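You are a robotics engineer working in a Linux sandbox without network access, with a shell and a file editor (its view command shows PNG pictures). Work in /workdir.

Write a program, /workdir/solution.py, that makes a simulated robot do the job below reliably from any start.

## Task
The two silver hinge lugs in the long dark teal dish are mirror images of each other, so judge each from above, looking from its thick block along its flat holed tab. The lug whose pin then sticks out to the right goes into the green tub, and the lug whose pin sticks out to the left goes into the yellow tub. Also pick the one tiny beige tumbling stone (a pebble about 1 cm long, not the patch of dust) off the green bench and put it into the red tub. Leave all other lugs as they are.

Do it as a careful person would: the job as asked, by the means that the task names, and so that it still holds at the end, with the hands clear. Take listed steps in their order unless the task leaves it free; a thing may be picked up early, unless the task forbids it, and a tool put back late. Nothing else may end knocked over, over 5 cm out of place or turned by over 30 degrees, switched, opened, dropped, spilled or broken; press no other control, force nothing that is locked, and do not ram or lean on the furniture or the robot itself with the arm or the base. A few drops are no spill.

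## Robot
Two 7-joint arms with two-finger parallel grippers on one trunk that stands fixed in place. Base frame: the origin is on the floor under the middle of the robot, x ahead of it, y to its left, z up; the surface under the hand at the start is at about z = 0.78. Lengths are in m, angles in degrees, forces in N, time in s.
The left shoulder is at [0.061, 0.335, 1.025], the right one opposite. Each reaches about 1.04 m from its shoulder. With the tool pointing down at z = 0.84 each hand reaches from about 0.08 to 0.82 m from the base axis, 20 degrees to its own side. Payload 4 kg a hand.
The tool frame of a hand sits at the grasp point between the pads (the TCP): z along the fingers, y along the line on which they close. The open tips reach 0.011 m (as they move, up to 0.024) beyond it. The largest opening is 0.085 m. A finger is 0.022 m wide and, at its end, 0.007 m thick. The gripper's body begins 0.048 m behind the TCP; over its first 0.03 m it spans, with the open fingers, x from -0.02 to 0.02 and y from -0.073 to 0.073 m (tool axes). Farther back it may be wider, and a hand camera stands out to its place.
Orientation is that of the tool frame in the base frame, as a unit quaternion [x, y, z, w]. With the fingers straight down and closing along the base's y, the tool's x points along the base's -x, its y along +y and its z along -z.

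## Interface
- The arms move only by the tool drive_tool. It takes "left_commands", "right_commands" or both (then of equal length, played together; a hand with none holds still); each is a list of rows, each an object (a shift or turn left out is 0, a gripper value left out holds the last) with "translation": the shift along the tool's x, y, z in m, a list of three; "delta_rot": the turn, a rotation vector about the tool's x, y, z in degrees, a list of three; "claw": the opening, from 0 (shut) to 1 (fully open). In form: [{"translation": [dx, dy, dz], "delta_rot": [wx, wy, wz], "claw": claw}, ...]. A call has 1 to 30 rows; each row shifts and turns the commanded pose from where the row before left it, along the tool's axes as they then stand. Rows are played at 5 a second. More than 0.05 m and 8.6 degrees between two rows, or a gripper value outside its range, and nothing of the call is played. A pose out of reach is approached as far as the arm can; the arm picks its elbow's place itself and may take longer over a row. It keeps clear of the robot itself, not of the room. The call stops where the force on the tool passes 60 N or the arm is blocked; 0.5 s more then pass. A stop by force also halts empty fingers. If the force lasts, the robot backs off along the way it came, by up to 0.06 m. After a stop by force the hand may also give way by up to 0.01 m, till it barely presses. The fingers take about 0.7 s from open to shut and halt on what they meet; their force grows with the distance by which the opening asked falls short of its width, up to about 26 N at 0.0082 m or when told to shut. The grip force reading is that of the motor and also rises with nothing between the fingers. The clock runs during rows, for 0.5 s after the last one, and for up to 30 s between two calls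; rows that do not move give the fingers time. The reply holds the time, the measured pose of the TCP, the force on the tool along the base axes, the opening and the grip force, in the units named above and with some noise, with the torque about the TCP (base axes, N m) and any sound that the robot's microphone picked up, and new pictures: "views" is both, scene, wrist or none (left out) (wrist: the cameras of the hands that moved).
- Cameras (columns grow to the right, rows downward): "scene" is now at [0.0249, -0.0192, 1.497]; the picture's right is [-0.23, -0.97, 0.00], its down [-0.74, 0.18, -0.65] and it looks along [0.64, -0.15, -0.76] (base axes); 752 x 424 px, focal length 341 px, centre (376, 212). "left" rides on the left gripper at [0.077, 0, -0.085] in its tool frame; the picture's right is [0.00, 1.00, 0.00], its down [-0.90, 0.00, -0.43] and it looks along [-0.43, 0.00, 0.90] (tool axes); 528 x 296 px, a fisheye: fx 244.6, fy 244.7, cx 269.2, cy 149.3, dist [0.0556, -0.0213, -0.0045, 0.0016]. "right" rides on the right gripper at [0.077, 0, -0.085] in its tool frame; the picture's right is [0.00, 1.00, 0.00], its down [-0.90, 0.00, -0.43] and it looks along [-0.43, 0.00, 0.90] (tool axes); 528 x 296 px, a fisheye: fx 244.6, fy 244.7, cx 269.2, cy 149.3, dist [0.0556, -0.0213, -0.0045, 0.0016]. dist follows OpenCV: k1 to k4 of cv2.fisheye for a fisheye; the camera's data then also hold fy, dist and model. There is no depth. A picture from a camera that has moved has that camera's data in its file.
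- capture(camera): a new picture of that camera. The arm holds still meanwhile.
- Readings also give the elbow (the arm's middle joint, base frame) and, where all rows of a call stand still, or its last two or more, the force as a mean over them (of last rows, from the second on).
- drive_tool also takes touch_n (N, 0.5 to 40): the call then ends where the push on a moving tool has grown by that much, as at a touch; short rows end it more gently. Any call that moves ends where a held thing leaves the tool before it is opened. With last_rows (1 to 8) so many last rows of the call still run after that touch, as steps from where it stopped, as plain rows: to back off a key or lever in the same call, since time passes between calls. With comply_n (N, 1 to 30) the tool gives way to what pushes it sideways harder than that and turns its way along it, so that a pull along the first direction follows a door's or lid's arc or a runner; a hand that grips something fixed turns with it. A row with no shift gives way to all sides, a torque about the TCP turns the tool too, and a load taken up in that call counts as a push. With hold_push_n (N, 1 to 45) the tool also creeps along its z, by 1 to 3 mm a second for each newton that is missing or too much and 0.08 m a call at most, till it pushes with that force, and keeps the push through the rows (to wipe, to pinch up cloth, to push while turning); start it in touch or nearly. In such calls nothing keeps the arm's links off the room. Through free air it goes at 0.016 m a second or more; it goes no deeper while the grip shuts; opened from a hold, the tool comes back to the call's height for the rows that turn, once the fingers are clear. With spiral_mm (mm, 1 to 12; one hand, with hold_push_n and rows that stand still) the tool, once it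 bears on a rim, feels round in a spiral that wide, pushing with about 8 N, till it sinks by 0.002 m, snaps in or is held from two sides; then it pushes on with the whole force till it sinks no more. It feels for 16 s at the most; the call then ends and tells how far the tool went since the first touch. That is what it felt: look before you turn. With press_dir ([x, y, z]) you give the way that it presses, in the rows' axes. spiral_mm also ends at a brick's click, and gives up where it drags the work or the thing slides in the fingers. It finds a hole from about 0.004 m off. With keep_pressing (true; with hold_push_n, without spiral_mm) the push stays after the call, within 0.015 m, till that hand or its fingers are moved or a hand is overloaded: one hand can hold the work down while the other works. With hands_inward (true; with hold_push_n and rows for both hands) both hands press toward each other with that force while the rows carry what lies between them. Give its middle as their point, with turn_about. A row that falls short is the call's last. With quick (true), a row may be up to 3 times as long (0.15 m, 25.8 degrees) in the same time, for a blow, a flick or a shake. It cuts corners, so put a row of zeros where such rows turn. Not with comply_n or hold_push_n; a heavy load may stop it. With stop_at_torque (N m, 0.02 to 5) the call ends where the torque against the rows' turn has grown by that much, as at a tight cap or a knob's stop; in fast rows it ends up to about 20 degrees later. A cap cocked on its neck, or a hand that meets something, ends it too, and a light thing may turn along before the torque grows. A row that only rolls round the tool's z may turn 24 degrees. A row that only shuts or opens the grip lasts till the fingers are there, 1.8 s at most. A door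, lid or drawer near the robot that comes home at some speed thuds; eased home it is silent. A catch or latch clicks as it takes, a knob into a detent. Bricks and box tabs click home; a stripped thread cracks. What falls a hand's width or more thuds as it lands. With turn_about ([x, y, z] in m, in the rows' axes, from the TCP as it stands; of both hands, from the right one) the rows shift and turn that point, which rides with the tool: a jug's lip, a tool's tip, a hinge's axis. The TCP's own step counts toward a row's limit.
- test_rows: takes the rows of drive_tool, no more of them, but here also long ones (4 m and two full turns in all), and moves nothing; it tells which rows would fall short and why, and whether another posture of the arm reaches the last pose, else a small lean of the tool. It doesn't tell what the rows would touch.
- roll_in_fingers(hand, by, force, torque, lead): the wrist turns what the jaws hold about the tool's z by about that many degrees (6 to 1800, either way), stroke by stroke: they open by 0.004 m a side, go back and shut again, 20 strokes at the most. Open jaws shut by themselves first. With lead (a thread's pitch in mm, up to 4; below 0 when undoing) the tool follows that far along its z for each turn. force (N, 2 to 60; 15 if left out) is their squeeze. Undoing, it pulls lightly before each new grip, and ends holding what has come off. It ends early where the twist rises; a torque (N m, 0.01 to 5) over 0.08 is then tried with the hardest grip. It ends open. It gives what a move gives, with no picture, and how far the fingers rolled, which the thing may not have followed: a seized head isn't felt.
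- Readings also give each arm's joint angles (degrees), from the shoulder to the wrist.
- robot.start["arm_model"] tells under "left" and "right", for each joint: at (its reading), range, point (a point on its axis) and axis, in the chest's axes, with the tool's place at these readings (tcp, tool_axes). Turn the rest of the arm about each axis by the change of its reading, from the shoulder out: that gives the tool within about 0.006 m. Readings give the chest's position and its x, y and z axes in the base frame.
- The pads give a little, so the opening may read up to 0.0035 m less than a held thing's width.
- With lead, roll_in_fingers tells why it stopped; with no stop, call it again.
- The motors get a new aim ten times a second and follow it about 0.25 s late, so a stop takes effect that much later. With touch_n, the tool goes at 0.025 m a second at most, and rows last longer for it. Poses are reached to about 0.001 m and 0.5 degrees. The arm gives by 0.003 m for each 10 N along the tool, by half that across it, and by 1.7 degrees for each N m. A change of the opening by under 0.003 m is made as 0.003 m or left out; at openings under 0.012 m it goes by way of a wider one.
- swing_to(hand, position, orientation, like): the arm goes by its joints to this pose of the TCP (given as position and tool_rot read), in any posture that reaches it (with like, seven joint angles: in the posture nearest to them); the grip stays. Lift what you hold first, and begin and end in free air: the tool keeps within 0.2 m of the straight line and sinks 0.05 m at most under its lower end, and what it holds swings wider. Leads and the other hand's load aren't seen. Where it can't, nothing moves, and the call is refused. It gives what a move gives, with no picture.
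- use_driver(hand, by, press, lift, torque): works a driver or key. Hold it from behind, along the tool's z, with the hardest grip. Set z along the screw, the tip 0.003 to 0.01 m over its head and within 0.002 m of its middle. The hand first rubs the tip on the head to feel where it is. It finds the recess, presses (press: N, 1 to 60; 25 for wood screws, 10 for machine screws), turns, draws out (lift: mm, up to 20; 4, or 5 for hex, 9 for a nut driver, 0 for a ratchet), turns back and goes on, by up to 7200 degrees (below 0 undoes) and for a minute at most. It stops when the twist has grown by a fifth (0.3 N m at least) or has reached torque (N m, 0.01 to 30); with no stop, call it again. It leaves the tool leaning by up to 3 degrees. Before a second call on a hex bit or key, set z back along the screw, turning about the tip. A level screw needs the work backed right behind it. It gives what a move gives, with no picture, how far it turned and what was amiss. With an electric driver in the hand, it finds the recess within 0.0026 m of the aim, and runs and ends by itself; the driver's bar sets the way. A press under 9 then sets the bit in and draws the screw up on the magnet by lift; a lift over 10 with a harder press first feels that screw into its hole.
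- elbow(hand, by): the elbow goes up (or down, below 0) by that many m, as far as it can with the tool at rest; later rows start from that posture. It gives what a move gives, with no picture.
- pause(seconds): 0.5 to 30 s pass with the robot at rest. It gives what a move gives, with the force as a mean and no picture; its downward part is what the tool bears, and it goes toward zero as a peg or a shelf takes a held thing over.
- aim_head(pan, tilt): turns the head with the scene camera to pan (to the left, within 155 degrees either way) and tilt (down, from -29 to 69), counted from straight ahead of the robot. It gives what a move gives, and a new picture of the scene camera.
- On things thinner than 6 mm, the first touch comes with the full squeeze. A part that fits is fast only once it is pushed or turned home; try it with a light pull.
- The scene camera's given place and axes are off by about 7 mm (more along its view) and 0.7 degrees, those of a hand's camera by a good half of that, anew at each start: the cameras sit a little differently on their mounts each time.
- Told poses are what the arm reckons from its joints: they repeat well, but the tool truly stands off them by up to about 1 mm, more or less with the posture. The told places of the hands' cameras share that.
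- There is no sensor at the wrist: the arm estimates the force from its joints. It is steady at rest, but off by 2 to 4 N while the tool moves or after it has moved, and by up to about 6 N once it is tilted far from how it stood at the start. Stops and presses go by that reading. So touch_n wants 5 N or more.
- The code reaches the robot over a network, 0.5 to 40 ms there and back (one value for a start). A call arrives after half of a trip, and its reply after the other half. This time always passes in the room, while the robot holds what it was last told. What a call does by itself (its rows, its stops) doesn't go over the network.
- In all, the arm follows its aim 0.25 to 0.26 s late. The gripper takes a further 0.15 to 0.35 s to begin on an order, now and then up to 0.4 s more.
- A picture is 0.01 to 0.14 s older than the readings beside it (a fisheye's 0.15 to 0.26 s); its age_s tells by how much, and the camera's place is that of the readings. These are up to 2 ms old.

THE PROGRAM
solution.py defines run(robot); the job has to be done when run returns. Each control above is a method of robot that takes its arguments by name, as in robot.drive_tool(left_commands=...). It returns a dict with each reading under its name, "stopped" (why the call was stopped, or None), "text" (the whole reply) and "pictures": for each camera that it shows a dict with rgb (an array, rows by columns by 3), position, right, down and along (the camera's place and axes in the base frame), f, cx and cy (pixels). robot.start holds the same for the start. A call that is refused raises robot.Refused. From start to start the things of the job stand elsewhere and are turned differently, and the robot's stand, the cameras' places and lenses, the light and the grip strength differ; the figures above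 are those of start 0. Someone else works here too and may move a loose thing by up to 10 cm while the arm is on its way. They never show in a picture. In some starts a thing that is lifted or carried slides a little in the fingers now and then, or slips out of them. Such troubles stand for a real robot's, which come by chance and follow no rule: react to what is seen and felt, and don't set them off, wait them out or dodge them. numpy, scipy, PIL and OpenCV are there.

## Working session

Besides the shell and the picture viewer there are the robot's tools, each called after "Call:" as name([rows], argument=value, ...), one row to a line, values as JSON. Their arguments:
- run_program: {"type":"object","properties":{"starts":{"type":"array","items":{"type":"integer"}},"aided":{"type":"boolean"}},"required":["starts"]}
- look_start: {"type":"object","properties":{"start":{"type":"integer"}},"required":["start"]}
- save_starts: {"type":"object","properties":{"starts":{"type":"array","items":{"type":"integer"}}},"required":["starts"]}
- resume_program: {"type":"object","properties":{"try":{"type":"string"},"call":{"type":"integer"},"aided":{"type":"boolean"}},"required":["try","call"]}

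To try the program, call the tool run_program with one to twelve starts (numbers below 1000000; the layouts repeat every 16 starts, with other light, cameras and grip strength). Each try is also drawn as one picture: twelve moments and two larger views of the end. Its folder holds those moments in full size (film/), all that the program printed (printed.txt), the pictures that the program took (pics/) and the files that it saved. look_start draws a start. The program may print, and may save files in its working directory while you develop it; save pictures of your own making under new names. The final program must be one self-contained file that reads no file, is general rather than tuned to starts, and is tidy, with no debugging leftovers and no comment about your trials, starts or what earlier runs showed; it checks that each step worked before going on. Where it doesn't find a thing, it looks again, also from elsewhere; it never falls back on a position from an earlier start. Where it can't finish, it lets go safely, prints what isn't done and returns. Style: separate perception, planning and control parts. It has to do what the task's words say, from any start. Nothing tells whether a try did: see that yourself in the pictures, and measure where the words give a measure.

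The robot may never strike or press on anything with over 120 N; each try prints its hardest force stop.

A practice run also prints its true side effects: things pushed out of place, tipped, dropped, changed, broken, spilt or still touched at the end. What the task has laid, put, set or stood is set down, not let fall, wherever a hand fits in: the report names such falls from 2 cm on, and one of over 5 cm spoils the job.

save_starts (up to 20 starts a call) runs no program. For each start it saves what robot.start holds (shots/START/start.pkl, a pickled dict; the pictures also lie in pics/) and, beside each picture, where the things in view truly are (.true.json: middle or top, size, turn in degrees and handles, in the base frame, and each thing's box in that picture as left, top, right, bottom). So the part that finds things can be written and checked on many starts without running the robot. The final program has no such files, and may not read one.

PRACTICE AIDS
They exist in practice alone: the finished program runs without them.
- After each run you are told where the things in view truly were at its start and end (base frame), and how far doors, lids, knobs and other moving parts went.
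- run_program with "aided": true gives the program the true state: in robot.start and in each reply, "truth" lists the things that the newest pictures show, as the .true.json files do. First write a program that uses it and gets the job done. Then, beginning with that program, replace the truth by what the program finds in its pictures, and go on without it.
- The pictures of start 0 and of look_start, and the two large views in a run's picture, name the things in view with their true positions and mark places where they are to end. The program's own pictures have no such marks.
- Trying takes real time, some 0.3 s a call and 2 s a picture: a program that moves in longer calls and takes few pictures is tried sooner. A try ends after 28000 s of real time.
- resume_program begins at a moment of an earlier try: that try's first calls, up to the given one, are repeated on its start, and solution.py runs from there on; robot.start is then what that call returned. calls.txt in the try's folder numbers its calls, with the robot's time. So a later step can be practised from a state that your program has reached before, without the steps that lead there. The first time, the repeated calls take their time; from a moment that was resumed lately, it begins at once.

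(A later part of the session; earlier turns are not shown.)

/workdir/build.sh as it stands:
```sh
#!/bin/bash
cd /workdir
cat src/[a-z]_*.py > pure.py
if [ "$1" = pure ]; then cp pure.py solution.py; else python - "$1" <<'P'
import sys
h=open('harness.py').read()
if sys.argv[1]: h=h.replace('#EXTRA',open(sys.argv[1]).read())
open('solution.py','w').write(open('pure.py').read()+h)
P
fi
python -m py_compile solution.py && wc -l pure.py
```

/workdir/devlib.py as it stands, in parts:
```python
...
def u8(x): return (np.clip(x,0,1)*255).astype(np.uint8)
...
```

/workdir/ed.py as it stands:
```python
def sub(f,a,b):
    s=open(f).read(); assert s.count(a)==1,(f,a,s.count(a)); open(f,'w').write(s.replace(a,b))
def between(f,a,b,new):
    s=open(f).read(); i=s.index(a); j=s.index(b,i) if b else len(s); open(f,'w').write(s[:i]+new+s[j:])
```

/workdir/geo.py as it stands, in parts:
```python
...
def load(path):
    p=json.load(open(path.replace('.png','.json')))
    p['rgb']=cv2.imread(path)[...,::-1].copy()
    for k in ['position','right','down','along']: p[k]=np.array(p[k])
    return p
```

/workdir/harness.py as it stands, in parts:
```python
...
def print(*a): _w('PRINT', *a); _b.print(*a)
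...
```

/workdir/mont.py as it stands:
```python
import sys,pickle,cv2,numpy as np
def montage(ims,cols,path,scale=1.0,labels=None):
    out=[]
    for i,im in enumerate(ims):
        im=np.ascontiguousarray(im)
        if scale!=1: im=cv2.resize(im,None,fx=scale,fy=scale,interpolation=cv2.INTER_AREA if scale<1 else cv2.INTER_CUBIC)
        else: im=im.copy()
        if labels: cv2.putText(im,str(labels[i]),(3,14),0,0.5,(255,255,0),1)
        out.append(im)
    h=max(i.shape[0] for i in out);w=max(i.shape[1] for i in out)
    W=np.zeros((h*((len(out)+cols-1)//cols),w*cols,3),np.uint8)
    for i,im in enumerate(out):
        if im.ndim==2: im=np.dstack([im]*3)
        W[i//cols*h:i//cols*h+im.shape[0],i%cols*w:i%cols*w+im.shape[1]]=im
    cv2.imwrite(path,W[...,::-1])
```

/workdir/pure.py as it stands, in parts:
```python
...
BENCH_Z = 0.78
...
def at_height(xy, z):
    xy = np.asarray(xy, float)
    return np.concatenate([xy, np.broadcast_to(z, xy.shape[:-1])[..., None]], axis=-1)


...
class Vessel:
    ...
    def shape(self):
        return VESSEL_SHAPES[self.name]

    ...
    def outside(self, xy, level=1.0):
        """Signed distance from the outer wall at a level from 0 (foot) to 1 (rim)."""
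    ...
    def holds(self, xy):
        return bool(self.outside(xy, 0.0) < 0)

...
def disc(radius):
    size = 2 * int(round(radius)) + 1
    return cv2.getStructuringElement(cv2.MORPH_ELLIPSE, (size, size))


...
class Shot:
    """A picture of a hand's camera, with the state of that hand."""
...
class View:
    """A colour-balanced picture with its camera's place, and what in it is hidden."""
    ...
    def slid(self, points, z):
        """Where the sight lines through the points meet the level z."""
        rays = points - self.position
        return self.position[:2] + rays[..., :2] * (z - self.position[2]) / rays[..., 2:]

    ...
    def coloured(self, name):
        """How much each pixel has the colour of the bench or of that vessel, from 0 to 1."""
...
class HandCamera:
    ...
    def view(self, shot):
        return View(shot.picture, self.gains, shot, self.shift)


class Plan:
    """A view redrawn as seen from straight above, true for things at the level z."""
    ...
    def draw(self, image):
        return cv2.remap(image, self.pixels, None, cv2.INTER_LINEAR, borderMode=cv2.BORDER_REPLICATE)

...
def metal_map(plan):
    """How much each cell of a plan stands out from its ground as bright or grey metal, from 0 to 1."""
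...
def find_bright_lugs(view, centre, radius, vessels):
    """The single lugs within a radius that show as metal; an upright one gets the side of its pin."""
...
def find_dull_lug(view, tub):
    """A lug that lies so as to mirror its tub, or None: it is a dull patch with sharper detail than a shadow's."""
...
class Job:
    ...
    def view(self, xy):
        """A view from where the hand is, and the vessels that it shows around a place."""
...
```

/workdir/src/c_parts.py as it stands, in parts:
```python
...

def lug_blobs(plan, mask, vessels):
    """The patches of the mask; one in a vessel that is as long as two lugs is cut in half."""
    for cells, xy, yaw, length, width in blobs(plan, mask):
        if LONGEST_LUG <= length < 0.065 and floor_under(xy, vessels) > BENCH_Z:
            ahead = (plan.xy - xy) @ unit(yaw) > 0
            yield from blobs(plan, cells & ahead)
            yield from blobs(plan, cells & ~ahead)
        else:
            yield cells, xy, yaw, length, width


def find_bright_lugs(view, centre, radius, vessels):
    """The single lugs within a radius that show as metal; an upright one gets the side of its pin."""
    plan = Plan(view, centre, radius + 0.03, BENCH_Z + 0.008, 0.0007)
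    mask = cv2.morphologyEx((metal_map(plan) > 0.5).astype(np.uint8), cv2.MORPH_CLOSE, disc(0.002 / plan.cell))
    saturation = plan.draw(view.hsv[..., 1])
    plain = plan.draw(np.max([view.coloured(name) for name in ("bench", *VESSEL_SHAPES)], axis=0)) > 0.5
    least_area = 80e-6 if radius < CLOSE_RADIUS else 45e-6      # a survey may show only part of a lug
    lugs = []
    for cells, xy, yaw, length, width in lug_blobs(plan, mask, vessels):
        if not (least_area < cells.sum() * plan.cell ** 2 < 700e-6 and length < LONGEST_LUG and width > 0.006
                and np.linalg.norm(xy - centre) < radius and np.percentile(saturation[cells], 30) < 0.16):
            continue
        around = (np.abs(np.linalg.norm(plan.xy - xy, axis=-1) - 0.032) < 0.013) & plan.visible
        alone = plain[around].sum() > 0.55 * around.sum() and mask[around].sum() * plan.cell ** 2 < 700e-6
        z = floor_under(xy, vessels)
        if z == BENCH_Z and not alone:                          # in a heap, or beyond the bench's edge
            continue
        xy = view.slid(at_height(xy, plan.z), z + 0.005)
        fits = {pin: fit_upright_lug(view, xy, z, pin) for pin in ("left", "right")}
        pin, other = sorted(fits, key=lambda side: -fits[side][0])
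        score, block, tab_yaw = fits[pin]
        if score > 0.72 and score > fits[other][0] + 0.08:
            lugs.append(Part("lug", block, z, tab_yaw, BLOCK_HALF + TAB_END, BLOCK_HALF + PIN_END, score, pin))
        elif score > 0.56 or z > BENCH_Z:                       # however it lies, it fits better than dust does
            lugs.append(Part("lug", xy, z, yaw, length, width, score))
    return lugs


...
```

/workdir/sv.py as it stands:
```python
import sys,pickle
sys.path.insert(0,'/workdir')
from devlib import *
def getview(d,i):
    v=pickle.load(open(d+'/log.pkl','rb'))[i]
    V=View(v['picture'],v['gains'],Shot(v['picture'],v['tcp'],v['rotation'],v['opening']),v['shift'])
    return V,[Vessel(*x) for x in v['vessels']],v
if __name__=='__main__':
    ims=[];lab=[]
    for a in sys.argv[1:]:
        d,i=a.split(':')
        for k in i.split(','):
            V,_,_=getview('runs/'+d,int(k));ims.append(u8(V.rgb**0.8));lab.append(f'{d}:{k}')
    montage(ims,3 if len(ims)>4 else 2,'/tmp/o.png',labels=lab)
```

Call:
run_program(starts=[228,230,231,220], aided=true)

```text
start 228: the program ran to its end; ended at 231 s after 183 calls; force stops 0; side effects: stone was dropped, not set down; tumbling stone was let fall 7 cm into its place; picture: runs/034_start228/film.png
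truly, at the start (base frame, m): hinge lug middle [0.555, -0.27, 0.792], turned -90.0 degrees; good tub middle [0.72, -0.13, 0.807], turned -90.0 degrees; mirrored hinge lug middle [0.565, -0.33, 0.792], turned -90.0 degrees; mirror tub middle [0.701, -0.301, 0.807], turned -3.0 degrees; scrap tub middle [0.525, 0.17, 0.807], turned -90.0 degrees; hinge lug middle [0.64, 0.037, 0.808], turned 80.0 degrees; hinge lug middle [0.625, 0.098, 0.798], turned -35.0 degrees; hinge lug middle [0.629, 0.08, 0.793], turned -19.0 degrees; hinge lug middle [0.639, 0.068, 0.8], turned 131.0 degrees; hinge lug middle [0.638, 0.011, 0.808], turned 158.0 degrees; hinge lug middle [0.626, 0.11, 0.788], turned -56.0 degrees; hinge lug middle [0.63, 0.026, 0.781], turned 114.0 degrees; hinge lug middle [0.657, 0.082, 0.808], turned 140.0 degrees; hinge lug middle [0.636, 0.068, 0.79], turned -140.0 degrees; hinge lug middle [0.662, 0.045, 0.803], turned 97.0 degrees; hinge lug middle [0.644, 0.014, 0.802], turned 34.0 degrees
truly, at the end (base frame, m): hinge lug middle [0.71, -0.132, 0.794], turned -172.0 degrees; good tub middle [0.72, -0.13, 0.807], turned -90.0 degrees; mirrored hinge lug middle [0.694, -0.308, 0.792], turned -171.0 degrees; mirror tub middle [0.701, -0.301, 0.807], turned -3.0 degrees; tumbling stone middle [0.527, 0.169, 0.788], turned -135.0 degrees; scrap tub middle [0.525, 0.17, 0.807], turned -90.0 degrees; hinge lug middle [0.553, 0.391, 0.799], turned -160.0 degrees; hinge lug middle [0.53, 0.388, 0.788], turned 67.0 degrees; hinge lug middle [0.541, 0.421, 0.794], turned 119.0 degrees; hinge lug middle [0.534, 0.397, 0.792], turned -84.0 degrees; hinge lug middle [0.524, 0.468, 0.788], turned -108.0 degrees; hinge lug middle [0.567, 0.407, 0.807], turned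 88.0 degrees; hinge lug middle [0.538, 0.383, 0.794], turned 135.0 degrees; hinge lug middle [0.549, 0.448, 0.79], turned 70.0 degrees; hinge lug middle [0.556, 0.413, 0.788], turned 98.0 degrees; hinge lug middle [0.549, 0.477, 0.79], turned 64.0 degrees
the lug with its pin to the right: it slipped out of the fingers
the lug with its pin to the right: the fingers had no room, so the dish was drawn aside
the lug with its pin to the left: it slipped out of the fingers
the stone: it slipped out of the fingers
the stone: the left hand has no clear way to the part
Done: set the lug with its pin to the right down in the green tub
Done: set the lug with its pin to the left down in the yellow tub
Done: set the stone down in the red tub

start 230: the program ran to its end; ended at 634 s after 670 calls; force stops 0; side effects: stone was dropped, not set down; tumbling stone was let fall 8 cm into its place; picture: runs/034_start230/film.png
truly, at the start (base frame, m): hinge lug middle [0.605, -0.27, 0.792], turned -90.0 degrees; good tub middle [0.77, -0.13, 0.807], turned -90.0 degrees; mirrored hinge lug middle [0.615, -0.33, 0.792], turned -90.0 degrees; mirror tub middle [0.766, -0.336, 0.807], turned -66.0 degrees; scrap tub middle [0.575, 0.17, 0.807], turned -90.0 degrees; dark teal weighing dish middle [0.61, -0.29, 0.802], turned -90.0 degrees; hinge lug middle [0.675, 0.098, 0.798], turned -35.0 degrees; hinge lug middle [0.679, 0.08, 0.793], turned -19.0 degrees; hinge lug middle [0.69, 0.037, 0.808], turned 80.0 degrees; hinge lug middle [0.689, 0.068, 0.8], turned 131.0 degrees; hinge lug middle [0.676, 0.11, 0.788], turned -56.0 degrees; hinge lug middle [0.688, 0.011, 0.808], turned 158.0 degrees; hinge lug middle [0.686, 0.068, 0.79], turned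 -140.0 degrees; hinge lug middle [0.707, 0.082, 0.808], turned 140.0 degrees; hinge lug middle [0.68, 0.026, 0.781], turned 114.0 degrees; hinge lug middle [0.689, 0.133, 0.794], turned -132.0 degrees
truly, at the end (base frame, m): hinge lug middle [0.767, -0.138, 0.792], turned -89.0 degrees; good tub middle [0.77, -0.13, 0.807], turned -90.0 degrees; mirrored hinge lug middle [0.758, -0.336, 0.794], turned -173.0 degrees; mirror tub middle [0.766, -0.336, 0.807], turned -66.0 degrees; tumbling stone middle [0.578, 0.417, 0.784], turned 9.0 degrees; scrap tub middle [0.575, 0.17, 0.807], turned -90.0 degrees; hinge lug middle [0.603, 0.391, 0.799], turned -160.0 degrees; hinge lug middle [0.58, 0.388, 0.788], turned 67.0 degrees; hinge lug middle [0.574, 0.468, 0.788], turned -108.0 degrees; hinge lug middle [0.584, 0.397, 0.792], turned -84.0 degrees; hinge lug middle [0.591, 0.421, 0.794], turned 116.0 degrees; hinge lug middle [0.588, 0.383, 0.794], turned 135.0 degrees; hinge lug middle [0.617, 0.407, 0.807], turned 88.0 degrees; hinge lug middle [0.599, 0.448, 0.79], turned 70.0 degrees; hinge lug middle [0.606, 0.413, 0.788], turned 98.0 degrees; hinge lug middle [0.599, 0.477, 0.79], turned 64.0 degrees
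truly, parts that move: count key slides from 0 (shut) to 5 (open) mm: -0 at the start, -0 to -0 on the way, -0 at the end; reset key slides from 0 (shut) to 5 (open) mm: -0 at the start, -0 to -0 on the way, -0 at the end
the lug with its pin to the right: it slipped out of the fingers
the lug with its pin to the left: it slipped out of the fingers
the lug with its pin to the left: the fingers had no room, so the dish was drawn aside
the stone: it slipped out of the fingers
the stone: it was not found
the stone: it was not found
the stone: it was not found
the stone: it was not found
the stone: the left hand has no clear way to the part
the stone: it was not found
the stone: it was not found
the stone: it was not found
the stone: it was not found
Done: set the lug with its pin to the right down in the green tub
Done: set the lug with its pin to the left down in the yellow tub
NOT DONE: set the stone down in the red tub

start 231: the program ran to its end; ended at 271 s after 210 calls; force stops 0; side effects: none; picture: runs/034_start231/film.png
truly, at the start (base frame, m): hinge lug middle [0.605, -0.22, 0.792], turned -90.0 degrees; good tub middle [0.77, -0.08, 0.807], turned -90.0 degrees; mirrored hinge lug middle [0.615, -0.28, 0.792], turned -90.0 degrees; mirror tub middle [0.749, -0.292, 0.807], turned 104.0 degrees; scrap tub middle [0.575, 0.22, 0.807], turned -90.0 degrees; dark teal weighing dish middle [0.61, -0.24, 0.802], turned -90.0 degrees; hinge lug middle [0.675, 0.148, 0.798], turned -35.0 degrees; hinge lug middle [0.679, 0.13, 0.793], turned -19.0 degrees; hinge lug middle [0.69, 0.087, 0.808], turned 80.0 degrees; hinge lug middle [0.689, 0.118, 0.8], turned 131.0 degrees; hinge lug middle [0.689, 0.183, 0.794], turned -132.0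 degrees; hinge lug middle [0.701, 0.16, 0.796], turned 23.0 degrees; hinge lug middle [0.686, 0.118, 0.79], turned -140.0 degrees; hinge lug middle [0.707, 0.132, 0.808], turned 140.0 degrees; hinge lug middle [0.713, 0.159, 0.793], turned 137.0 degrees; hinge lug middle [0.688, 0.061, 0.808], turned 158.0 degrees
truly, at the end (base frame, m): hinge lug middle [0.767, -0.089, 0.792], turned -94.0 degrees; good tub middle [0.771, -0.081, 0.807], turned -90.0 degrees; mirrored hinge lug middle [0.749, -0.288, 0.794], turned -174.0 degrees; mirror tub middle [0.749, -0.292, 0.807], turned 104.0 degrees; tumbling stone middle [0.573, 0.219, 0.787], turned 174.0 degrees; scrap tub middle [0.575, 0.22, 0.807], turned -90.0 degrees; hinge lug middle [0.603, 0.441, 0.799], turned -160.0 degrees; hinge lug middle [0.58, 0.438, 0.788], turned 67.0 degrees; hinge lug middle [0.584, 0.447, 0.792], turned -84.0 degrees; hinge lug middle [0.588, 0.433, 0.794], turned 135.0 degrees; hinge lug middle [0.591, 0.471, 0.794], turned 119.0 degrees; hinge lug middle [0.617, 0.457, 0.807], turned 88.0 degrees; hinge lug middle [0.574, 0.518, 0.788], turned -108.0 degrees; hinge lug middle [0.606, 0.463, 0.788], turned 98.0 degrees; hinge lug middle [0.615, 0.428, 0.79], turned -74.0 degrees; hinge lug middle [0.627, 0.448, 0.793], turned 38.0 degrees
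truly, parts that move: count key slides from 0 (shut) to 5 (open) mm: -0 at the start, -0 to -0 on the way, -0 at the end; reset key slides from 0 (shut) to 5 (open) mm: -0 at the start, -0 to -0 on the way, -0 at the end
the lug with its pin to the right: it slipped out of the fingers
the lug with its pin to the right: the fingers had no room, so the lug was drawn aside
the lug with its pin to the left: it slipped out of the fingers
the lug with its pin to the left: the fingers had no room, so the dish was drawn aside
the lug with its pin to the left: the fingers had no room, so the lug was drawn aside
the stone: it slipped out of the fingers
Done: set the lug with its pin to the right down in the green tub
Done: set the lug with its pin to the left down in the yellow tub
Done: set the stone down in the red tub

start 220: the program ran to its end; ended at 343 s after 318 calls; force stops 0; side effects: lug mirror was dropped, not set down; mirrored hinge lug was let fall 6 cm into its place; picture: runs/034_start220/film.png
truly, at the start (base frame, m): hinge lug middle [0.605, -0.27, 0.792], turned -90.0 degrees; good tub middle [0.77, -0.13, 0.807], turned -90.0 degrees; mirrored hinge lug middle [0.615, -0.33, 0.792], turned -90.0 degrees; mirror tub middle [0.79, -0.357, 0.807], turned 45.0 degrees; scrap tub middle [0.575, 0.17, 0.807], turned -90.0 degrees; dark teal weighing dish middle [0.61, -0.29, 0.802], turned -90.0 degrees
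truly, at the end (base frame, m): good tub middle [0.77, -0.13, 0.807], turned -90.0 degrees; mirror tub middle [0.79, -0.357, 0.807], turned 45.0 degrees; tumbling stone middle [0.571, 0.169, 0.787], turned -44.0 degrees; scrap tub middle [0.575, 0.17, 0.807], turned -90.0 degrees; hinge lug middle [0.603, 0.391, 0.799], turned -160.0 degrees; hinge lug middle [0.58, 0.388, 0.788], turned 67.0 degrees; hinge lug middle [0.584, 0.397, 0.792], turned -84.0 degrees; hinge lug middle [0.574, 0.468, 0.788], turned -108.0 degrees; hinge lug middle [0.591, 0.421, 0.794], turned 119.0 degrees; hinge lug middle [0.588, 0.383, 0.794], turned 135.0 degrees; hinge lug middle [0.617, 0.407, 0.807], turned 88.0 degrees; hinge lug middle [0.599, 0.448, 0.79], turned 70.0 degrees; hinge lug middle [0.606, 0.413, 0.788], turned 98.0 degrees; hinge lug middle [0.599, 0.477, 0.79], turned 64.0 degrees; hinge lug middle [0.615, 0.378, 0.79], turned -74.0 degrees; hinge lug middle [0.627, 0.398, 0.793], turned 38.0 degrees
truly, parts that move: count key slides from 0 (shut) to 5 (open) mm: -0 at the start, -0 to -0 on the way, -0 at the end; reset key slides from 0 (shut) to 5 (open) mm: -0 at the start, -0 to -0 on the way, -0 at the end
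the lug with its pin to the right: it slipped out of the fingers
the lug with its pin to the left: it slipped out of the fingers
the lug with its pin to the left: the fingers shut to 0 mm, which is no good grip
the lug with its pin to the left: the fingers shut to 0 mm, which is no good grip
the lug with its pin to the left: it was not found
the lug with its pin to the left: it was not found
the lug with its pin to the left: it was not found
the lug with its pin to the left: it was not found
the lug with its pin to the left: it was not found
the lug with its pin to the left: it was not found
the lug with its pin to the left: it was not found
the stone: it slipped out of the fingers
Done: set the lug with its pin to the right down in the green tub
NOT DONE: set the lug with its pin to the left down in the yellow tub
Done: set the stone down in the red tub
```

```bash
cd /workdir && ./build.sh pure && cmp solution.py final_candidate.py && echo restored; for d in runs/034_*; do echo "$d tests:$(grep -c '^  test' $d/out.txt) drops:$(grep -c FORCED $d/out.txt) $(grep MOVED $d/out.txt | tr -s ' ' | tr '\n' ';') tb:$(grep -c Traceback $d/out.txt)"; done
```

```text
1450 pure.py
restored
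runs/034_start220 tests:0 drops:3  tb:0
runs/034_start228 tests:0 drops:3  MOVED dish [ 0.526 -0.29 ]; tb:0
runs/034_start230 tests:2 drops:3  MOVED dish [ 0.578 -0.29 ]; tb:0
runs/034_start231 tests:0 drops:3  MOVED dish [ 0.576 -0.24 ]; tb:0
```

```bash
cd /workdir && cmp solution.py final_candidate.py && cmp solution.py runs/033_start1000/solution.py && echo "solution.py is the tested final file"; sed -n '/FORCED DROP/,$p' runs/034_start220/out.txt | grep -v '^  drive' | awk '/FORCED/{n++} n==2' | sed 's/np.float64//g; s/array//g; s/ gre ([^|]*|//; s/ dis ([^|]*|//' | cut -c1-165 | head -36
```

```text
solution.py is the tested final file
FORCED DROP 3
PRINT the lug with its pin to the left: it slipped out of the fingers
VIEW 12 [ 0.61  -0.322] yaw 0 lean 0 yel (0.794 -0.365) 54 f0.53 d30
   found 
VIEW 13 [ 0.535 -0.215] yaw -10 lean 0 dis (0.608 -0.291) 90 f0.91 d6
   found 
VIEW 14 [ 0.684 -0.428] yaw -10 lean 3 yel (0.786 -0.358) 44 f0.86 d8
   found lug (0.6040 -0.3685 0.784) yaw 111 26x11 s0.75 None
VIEW 15 [ 0.604 -0.368] yaw -10 lean 0 dis (0.608 -0.293) 90 f0.86 d6
   found lug (0.6749 -0.3821 0.780) yaw 85 27x6 s0.56 None
   plan_grasps 141 best [ 0.6768 -0.3823  0.8038] yaw -5 [ 7. -1.] open 0.039 cost 9.60 clear 0.006
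VIEW 16 [ 0.675 -0.382] yaw -5 lean 0 yel (0.783 -0.359) 45 f0.66 d20
   found 
   felt 0.0004
PRINT the lug with its pin to the left: the fingers shut to 0 mm, which is no good grip
VIEW 17 [ 0.675 -0.382] yaw 0 lean 0 yel (0.784 -0.360) 43 f0.83 d8
   found 
VIEW 18 [ 0.553 -0.338] yaw 10 lean 0 dis (0.607 -0.293) 90 f0.88 d5
   found 
VIEW 19 [ 0.797 -0.427] yaw -5 lean 15 yel (0.787 -0.360) 45 f0.80 d9
   found 
VIEW 20 [ 0.719 -0.26 ] yaw -20 lean 6 yel (0.790 -0.360) 45 f0.82 d10
   found 
VIEW 21 [ 0.63  -0.504] yaw -20 lean 1 yel (0.790 -0.358) 42 f0.78 d15
   found lug (0.6009 -0.3599 0.784) yaw -67 28x21 s0.83 right
VIEW 22 [ 0.601 -0.367] yaw -20 lean 0 dis (0.608 -0.293) 90 f0.87 d5
   found lug (0.6738 -0.3947 0.780) yaw 77 29x7 s0.60 None
   plan_grasps 170 best [ 0.6699 -0.3939  0.8024] yaw -13 [0. 0.] open 0.041 cost 7.78 clear 0.007
VIEW 23 [ 0.674 -0.395] yaw -13 lean 0 yel (0.784 -0.359) 44 f0.80 d12
   found 
   felt 0.0007
PRINT the lug with its pin to the left: the fingers shut to 0 mm, which is no good grip
VIEW 24 [ 0.674 -0.395] yaw -15 lean 0 yel (0.784 -0.359) 46 f0.89 d7
   found 
VIEW 25 [ 0.548 -0.428] yaw -75 lean 0 yel (0.789 -0.359) 44 f0.78 d16
   found 
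```

```bash
cd /workdir && grep -v '^  drive' runs/034_start230/out.txt | awk '/FORCED/{n++} n==3' | grep -v 'found $' | sed 's/np.float64//g; s/array//g' | cut -c1-150 | awk '/VIEW/{last=$0; if(++v<3)print; next} {print (last?substr(last,1,32):""), $0; last=""}' | head -24; grep -B1 -A1 FORCED runs/034_start230/out.txt | tail -3 | cut -c1-120
```

```text
 FORCED DROP 4
 PRINT the stone: it slipped out of the fingers
VIEW 21 [0.59  0.402] yaw -0 lean 0 red (0.573 0.169) 91 f0.85 d10
VIEW 21 [0.59  0.402] yaw -0 lea    found stone (0.5768 0.4167 0.780) yaw 161 8x7 s0.69 None
VIEW 22 [0.577 0.417] yaw 0 lean 0 red (0.575 0.172) 93 f0.87 d18
VIEW 27 [0.58 0.36] yaw 15 lean     found stone (0.5768 0.4165 0.780) yaw 143 8x8 s0.45 None
VIEW 41 [ 0.74 -0.54] yaw -0 lea PRINT the stone: it was not found
VIEW 42 [0.59  0.402] yaw 15 lea    found stone (0.5772 0.4163 0.780) yaw 135 8x7 s0.72 None
VIEW 61 [ 0.74 -0.54] yaw 0 lean PRINT the stone: it was not found
VIEW 80 [ 0.74 -0.54] yaw -0 lea PRINT the stone: it was not found
VIEW 85 [0.69  0.319] yaw 50 lea    found stone (0.5788 0.4147 0.780) yaw 101 7x7 s0.94 None
VIEW 100 [ 0.74 -0.54] yaw 0 lea PRINT the stone: it was not found
VIEW 101 [0.59  0.402] yaw 15 le    found stone (0.5770 0.4161 0.780) yaw 0 7x7 s0.75 None
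VIEW 102 [0.577 0.416] yaw 15 le    found stone (0.5775 0.4162 0.780) yaw 170 9x8 s0.76 None
    plan_grasps 0
    plan_shifts []
 PRINT the stone: the left hand has no clear way to the part
VIEW 103 [0.578 0.416] yaw 15 le    found stone (0.5764 0.4160 0.780) yaw 148 8x8 s0.87 None
VIEW 122 [ 0.74 -0.54] yaw 0 lea PRINT the stone: it was not found
VIEW 141 [ 0.74 -0.54] yaw -0 le PRINT the stone: it was not found
VIEW 142 [0.578 0.416] yaw 0 lea    found stone (0.5770 0.4169 0.780) yaw 165 8x8 s0.99 None
VIEW 161 [ 0.74 -0.54] yaw -0 le PRINT the stone: it was not found
VIEW 162 [0.578 0.416] yaw 15 le    found stone (0.5769 0.4160 0.780) yaw 156 8x7 s0.78 None
VIEW 181 [ 0.74 -0.54] yaw -0 le PRINT the stone: it was not found
  drive l 7 None t 172.2 [0.59, 0.4023, 0.8845] w 0.0251 F [1.8, -1.1, -0.9] j7 154.0 j1 -35.7  
FORCED DROP 4
  drive l 1 None t 173.3 [0.59, 0.4021, 0.8845] w 0.0 F [1.5, -1.0, -1.0] j7 154.0 j1 -35.7  
```

```bash
cd /workdir && python sv.py 034_start220:12,14,15,21 034_start230:22,102
```

```text
(no output)
```

View /tmp/o.png

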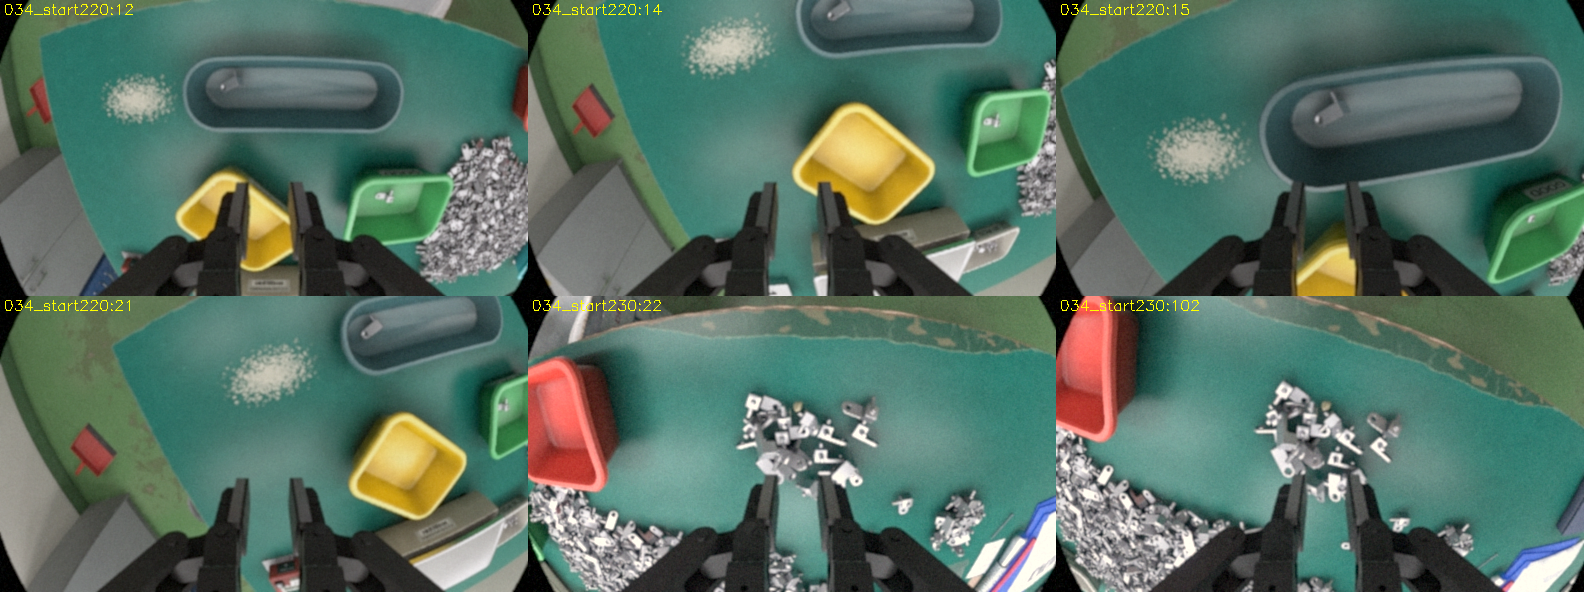

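```bash
cd /workdir && cat devlib.py | head -30; cat > /tmp/coll.py <<'P'
import sys,glob,pickle
sys.path.insert(0,'/workdir')
from sv import *
rows=[]
for d in sorted(glob.glob('runs/0[123]*')):
    try: L=pickle.load(open(d+'/log.pkl','rb'))
    except Exception: continue
    for i,v in enumerate(L):
        if 'vessels' not in v or not v.get('truth') or v['hand']!='right': continue
        ves=[Vessel(*x) for x in v['vessels']]
        dish=[x for x in ves if x.name=='dish']
        if not dish or np.linalg.norm(dish[0].xy-v['xy'])>0.2: continue
        rows.append((d,i,v))
print(len(rows)); print(rows[0][2]['truth'][:2] if isinstance(rows[0][2]['truth'],list) else type(rows[0][2]['truth']))
pickle.dump(rows,open('/tmp/dishviews.pkl','wb'))
P
python /tmp/coll.py | cut -c1-600; nproc
```

```text
import pickle,json,glob,sys
exec(''.join(open(f).read() for f in sorted(glob.glob('/workdir/src/[a-z]_*.py'))))
from mont import montage
N={'dish':'dark teal weighing dish','green tub':'good tub','yellow tub':'mirror tub','red tub':'scrap tub'}
AX=np.array([[0,1,0],[-0.9031,0,-0.4294],[-0.4294,0,0.9031]]);MT=np.array([0.077,0,-0.0845])
def picshot(p,w):
    R=camera_axes(p).T@AX
    return Shot(p,np.array(p['position'])-R@MT,R,w)
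def u8(x): return (np.clip(x,0,1)*255).astype(np.uint8)
W={'dish_closed':0,'dish_open':0.085,'lug':0.04,'lug_low':0.04,'lifted':0.028,'tub':0.028,'released':0.04,'survey_closed':0,'survey_open':0.085,'s1':0,'s2':0,'stone':0.022,'gripped':0.028,'down':0.028}
def old_views(run):
    L=pickle.load(open(run+'/log.pkl','rb'));out=[]
    for h in ['right','left']:
        g=white_balance(L[0]['pictures'][h])
        S=[(r,picshot(r['pictures'][h],W[r['tag']])) for r in L[1:] if h in r['pictures']]
        m,c=calibrate_mount([s for r,s in S if r['tag'].endswith('open')][0]);m,c0=(m0:=m,calibrate_mount(mkshot(L[0],h)))[1];print(h,np.round((m0-MT)*1000,1),round(c,2),np.round((m-MT)*1000,1),round(c0,2))
        out+=[(r['tag'],View(s.picture,g,s,m),r['truth']) for r,s in S]
    return out
def mkshot(r,h): return Shot(r['pictures'][h],np.array(r[h+'_position']),Rotation.from_quat(r[h+'_tool_rot']).as_matrix(),r[h+'_gripper_width'])
1514
[{'name': 'hinge lug', 'centre': [0.605, -0.32, 0.792], 'size': [0.028, 0.021, 0.016], 'yaw': -90.0, 'tilt': 0, 'foot_top_z': [0.784, 0.8]}, {'name': 'good tub', 'centre': [0.77, -0.18, 0.807], 'size': [0.164, 0.124, 0.055], 'yaw': -90.0, 'tilt': 0, 'foot_top_z': [0.78, 0.835]}]
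2
```

```bash
cd /workdir && cat > /tmp/miss.py <<'P'
import sys,pickle
sys.path.insert(0,'/workdir')
from sv import *
rows=pickle.load(open('/tmp/dishviews.pkl','rb'))
def mk(v): return View(v['picture'],v['gains'],Shot(v['picture'],v['tcp'],v['rotation'],v['opening']),v['shift']),[Vessel(*x) for x in v['vessels']]
res=[];seenkeys=set()
for d,i,v in rows:
    V,ves=mk(v); dish=[x for x in ves if x.name=='dish'][0]
    T=[t for t in v['truth'] if 'lug' in t['name'] and dish.outside(np.array(t['centre'][:2]))<0 and t['centre'][2]<0.81 and np.linalg.norm(np.array(t['centre'][:2])-v['xy'])<0.15]
    T=[t for t in T if abs(t['yaw']+90)>1.5 or t['tilt']>2]
    if not T: continue
    key=(d,tuple(np.round(v['tcp'],2)),str([t['centre'] for t in T]))
    if key in seenkeys: continue
    seenkeys.add(key)
    close=v['tcp'][2]<0.92
    found=find_bright_lugs(V,v['xy'],0.1 if close else 0.2,ves)
    for t in T:
        c=np.array(t['centre'])
        if close and np.linalg.norm(c[:2]-v['xy'])>0.08: continue
        ok=any(np.linalg.norm(l.middle-c[:2])<0.012 for l in found)
        res.append((d,i,close,ok,c,t['tilt']))
pickle.dump(res,open('/tmp/missres.pkl','wb'))
import collections
C=collections.defaultdict(lambda:[0,0,0,0])
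for d,i,close,ok,c,tilt in res:
    k=(d[5:],tuple(np.round(c[:2]*50).astype(int))); C[k][2*close]+=ok; C[k][2*close+1]+=1
print(len(C),'poses'); 
for k,x in C.items():
    if x[0]<x[1]*0.5 or x[2]<x[3]: print(k[0],np.array(k[1])/50,'survey %d/%d close %d/%d'%tuple(x))
P
time python /tmp/miss.py
```

```text
60 poses
027_start224 [ 0.66 -0.38] survey 0/2 close 0/0
028_start235 [ 0.64 -0.28] survey 0/1 close 1/1
034_start220 [ 0.6  -0.36] survey 3/18 close 0/6
real	1m38.933s
user	1m30.467s
sys	0m7.756s
```

```bash
cd /workdir && cat > /tmp/dull.py <<'P'
import sys,pickle
sys.path.insert(0,'/workdir')
from sv import *
rows=pickle.load(open('/tmp/dishviews.pkl','rb'))
def mk(v): return View(v['picture'],v['gains'],Shot(v['picture'],v['tcp'],v['rotation'],v['opening']),v['shift']),[Vessel(*x) for x in v['vessels']]
ims=[];lab=[]
for d,i,v in rows:
    if d.endswith('034_start220') and i in (12,14,15,21,22):
        V,ves=mk(v); dish=[x for x in ves if x.name=='dish'][0]
        print(i,find_dull_lug(V,dish),[ (t['centre'],t['tilt']) for t in v['truth'] if 'mirrored' in t['name']])
        P=Plan(V,np.array([0.605,-0.36]),0.07,BENCH_Z+0.008,0.0007)
        rgb=P.draw(V.rgb); sm=cv2.GaussianBlur(rgb,(0,0),0.7)
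        th=cv2.morphologyEx(sm.min(axis=2),cv2.MORPH_TOPHAT,disc(0.010/P.cell))
        g=lambda a:u8(np.repeat(a[...,None],3,2))
        ims+=[u8(rgb*1.6),g(metal_map(P)),g(th/0.3),g(P.draw(V.coloured('dish')))]; lab+=[str(i),'metal','tophat/0.3','dish']
montage(ims[:16],8,'/tmp/o.png',labels=lab[:16])
P
python /tmp/dull.py | cut -c1-260
```

```text
12 None [([0.6, -0.364, 0.786], 143)]
14 None [([0.6, -0.364, 0.786], 143)]
15 None [([0.6, -0.364, 0.786], 143)]
22 None [([0.6, -0.364, 0.786], 143)]
```

View /tmp/o.png

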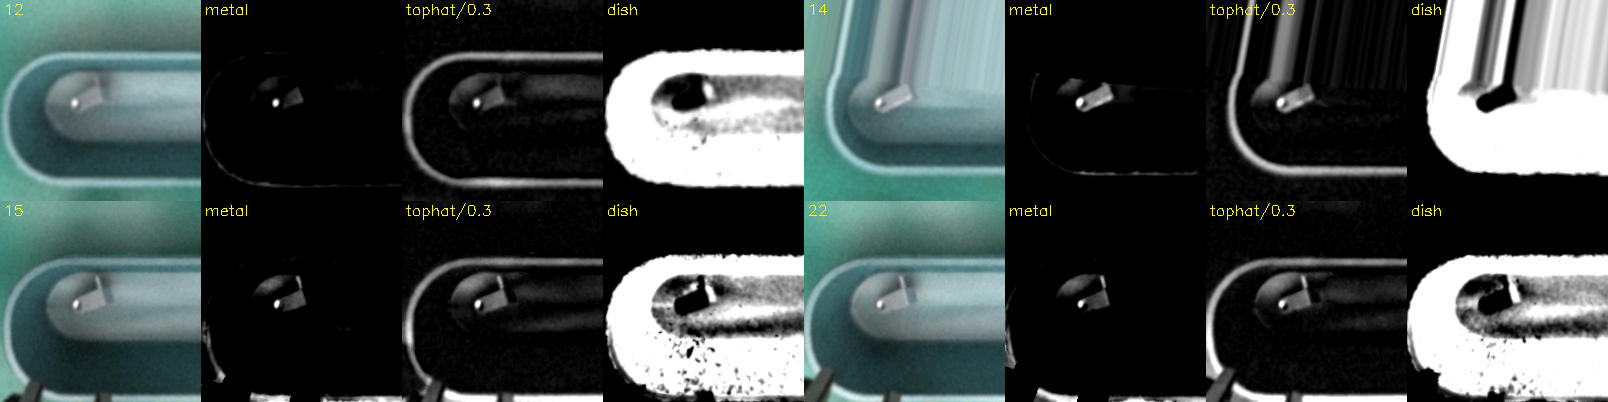

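```bash
cd /workdir && rm -rf /tmp/src_bak && cp -r src /tmp/src_bak && python - <<'P'
from ed import *
c='src/c_parts.py'
sub(c,'''def find_bright_lugs(view, centre, radius, vessels):
''','''def find_bright_lugs(view, centre, radius, vessels, least_metal=0.5):
''')
sub(c,'''    mask = cv2.morphologyEx((metal_map(plan) > 0.5).astype(np.uint8), cv2.MORPH_CLOSE, disc(0.002 / plan.cell))
''','''    metal = (metal_map(plan) > least_metal).astype(np.uint8)
    mask = cv2.morphologyEx(metal, cv2.MORPH_CLOSE, disc(0.002 / plan.cell))
''')
sub(c,'''        xy = view.slid(at_height(xy, plan.z), z + 0.005)
        fits =''','''        if width < 0.009 and any(on_rim(view, vessel, at_height(xy, plan.z)) for vessel in vessels):
            continue
        xy = view.slid(at_height(xy, plan.z), z + 0.005)
        fits =''')
sub(c,'''def lug_blobs(''','''def on_rim(view, vessel, point):
    """Whether the sight line to a point meets a vessel's rim, which may glint like metal."""
    return abs(vessel.outside(view.slid(point, vessel.rim_z)) + vessel.shape.wall / 2) < 0.006


def lug_blobs(''')
P
cat > /tmp/sens.py <<'P'
import sys,pickle,collections
sys.path.insert(0,'/workdir')
from sv import *
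rows=pickle.load(open('/tmp/dishviews.pkl','rb'))
def mk(v): return View(v['picture'],v['gains'],Shot(v['picture'],v['tcp'],v['rotation'],v['opening']),v['shift']),[Vessel(*x) for x in v['vessels']]
C=collections.Counter(); seen=set()
for d,i,v in rows:
    key=(d,tuple(np.round(v['tcp'],2)))
    if key in seen or not (v['tcp'][2]<0.92 or d.endswith('034_start220')): continue
    seen.add(key)
    V,ves=mk(v); dish=[x for x in ves if x.name=='dish'][0]
    if dish.outside(v['xy'])>0.02: continue
    T=[np.array(t['centre'][:2]) for t in v['truth'] if 'lug' in t['name']]
    for lev in (0.3,0.22):
        for l in find_bright_lugs(V,v['xy'],0.1,ves,lev):
            if not dish.holds(l.xy): continue
            e=min([np.linalg.norm(l.middle-t) for t in T]+[1])
            C[lev,e<0.012]+=1
            if e>=0.012 or (d.endswith('034_start220') and i>=12): print(lev,d[5:],i,'err %.0f'%(e*1e3),l.xy.round(3),'yaw %.0f %.0fx%.0f s%.2f'%(l.yaw,l.length*1e3,l.width*1e3,l.score),l.pin)
    C['views']+=1
print(C)
P
time python /tmp/sens.py | tail -40
```

```text
0.22 031_start302 3 err 28 [ 0.596 -0.35 ] yaw 85 28x7 s0.51 None
0.22 031_start302 9 err 23 [ 0.592 -0.327] yaw 113 17x7 s0.58 None
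0.3 031_start303 3 err 76 [ 0.597 -0.194] yaw 65 19x8 s0.60 None
0.22 031_start303 3 err 72 [ 0.595 -0.198] yaw 71 28x11 s0.60 None
0.22 031_start303 3 err 65 [ 0.621 -0.207] yaw 93 31x8 s0.50 None
0.22 031_start303 3 err 37 [ 0.622 -0.237] yaw 93 31x7 s0.45 None
0.22 031_start305 3 err 77 [ 0.597 -0.193] yaw 54 18x10 s0.60 None
0.22 031_start305 3 err 62 [ 0.622 -0.21 ] yaw 88 31x8 s0.49 None
0.22 031_start305 3 err 34 [ 0.623 -0.241] yaw 91 31x8 s0.46 None
0.22 031_start306 3 err 75 [ 0.597 -0.146] yaw 64 19x9 s0.60 None
0.3 031_start307 3 err 77 [ 0.597 -0.143] yaw 59 18x8 s0.61 None
0.3 031_start307 3 err 38 [ 0.622 -0.186] yaw 90 40x6 s0.48 None
0.22 031_start307 3 err 73 [ 0.596 -0.148] yaw 72 28x11 s0.61 None
0.3 031_start308 3 err 73 [ 0.545 -0.198] yaw 75 22x9 s0.59 None
0.22 031_start308 3 err 70 [ 0.545 -0.201] yaw 77 30x11 s0.59 None
0.22 031_start308 3 err 62 [ 0.571 -0.21 ] yaw 93 31x8 s0.48 None
0.22 031_start308 3 err 34 [ 0.571 -0.24 ] yaw 91 31x8 s0.45 None
0.22 031_start309 3 err 75 [ 0.546 -0.145] yaw 58 17x8 s0.61 None
0.22 031_start310 3 err 72 [ 0.596 -0.199] yaw 73 27x11 s0.60 None
0.3 031_start311 3 err 65 [ 0.623 -0.158] yaw 92 32x8 s0.49 None
0.3 031_start311 3 err 36 [ 0.623 -0.189] yaw 91 32x7 s0.46 None
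0.22 031_start311 3 err 76 [ 0.599 -0.144] yaw 57 20x10 s0.59 None
0.22 031_start311 3 err 23 [ 0.6   -0.297] yaw 56 30x18 s0.51 None
0.22 031_start311 9 err 22 [ 0.593 -0.277] yaw 111 17x9 s0.54 None
0.22 034_start220 15 err 19 [ 0.593 -0.381] yaw 112 18x8 s0.63 None
0.22 034_start220 15 err 3 [ 0.604 -0.358] yaw -78 28x21 s0.73 right
0.22 034_start220 18 err 7 [ 0.604 -0.37 ] yaw 100 22x12 s0.69 None
0.22 034_start220 22 err 18 [ 0.593 -0.381] yaw 115 22x9 s0.62 None
0.22 034_start220 22 err 4 [ 0.605 -0.359] yaw -79 28x21 s0.73 right
0.3 034_start220 37 err 19 [ 0.592 -0.381] yaw 109 17x8 s0.61 None
0.3 034_start220 37 err 7 [ 0.605 -0.369] yaw 96 23x10 s0.74 None
0.22 034_start220 37 err 19 [ 0.592 -0.381] yaw 110 20x9 s0.61 None
0.22 034_start220 37 err 4 [ 0.602 -0.368] yaw 122 27x21 s0.74 None
0.22 034_start220 52 err 2 [ 0.598 -0.363] yaw 179 21x7 s0.68 None
0.22 034_start220 60 err 157 [ 0.593 -0.207] yaw 82 27x7 s0.55 None
0.22 034_start228 3 err 75 [ 0.548 -0.196] yaw 62 19x8 s0.60 None
0.3 034_start231 3 err 61 [ 0.622 -0.162] yaw 89 29x7 s0.49 None
0.3 034_start231 3 err 34 [ 0.622 -0.191] yaw 89 29x8 s0.47 None
0.22 034_start231 3 err 77 [ 0.596 -0.143] yaw 55 18x7 s0.61 None
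Counter({(0.3, np.True_): 342, (0.22, np.True_): 325, 'views': 267, (0.22, np.False_): 158, (0.3, np.False_): 46})
real	2m49.435s
user	2m33.875s
sys	0m12.754s
```

```bash
cd /workdir && cp /tmp/src_bak/*.py src/ && ./build.sh pure && cmp solution.py runs/033_start1000/solution.py && echo "final file unchanged"
```

```text
1450 pure.py
final file unchanged
```

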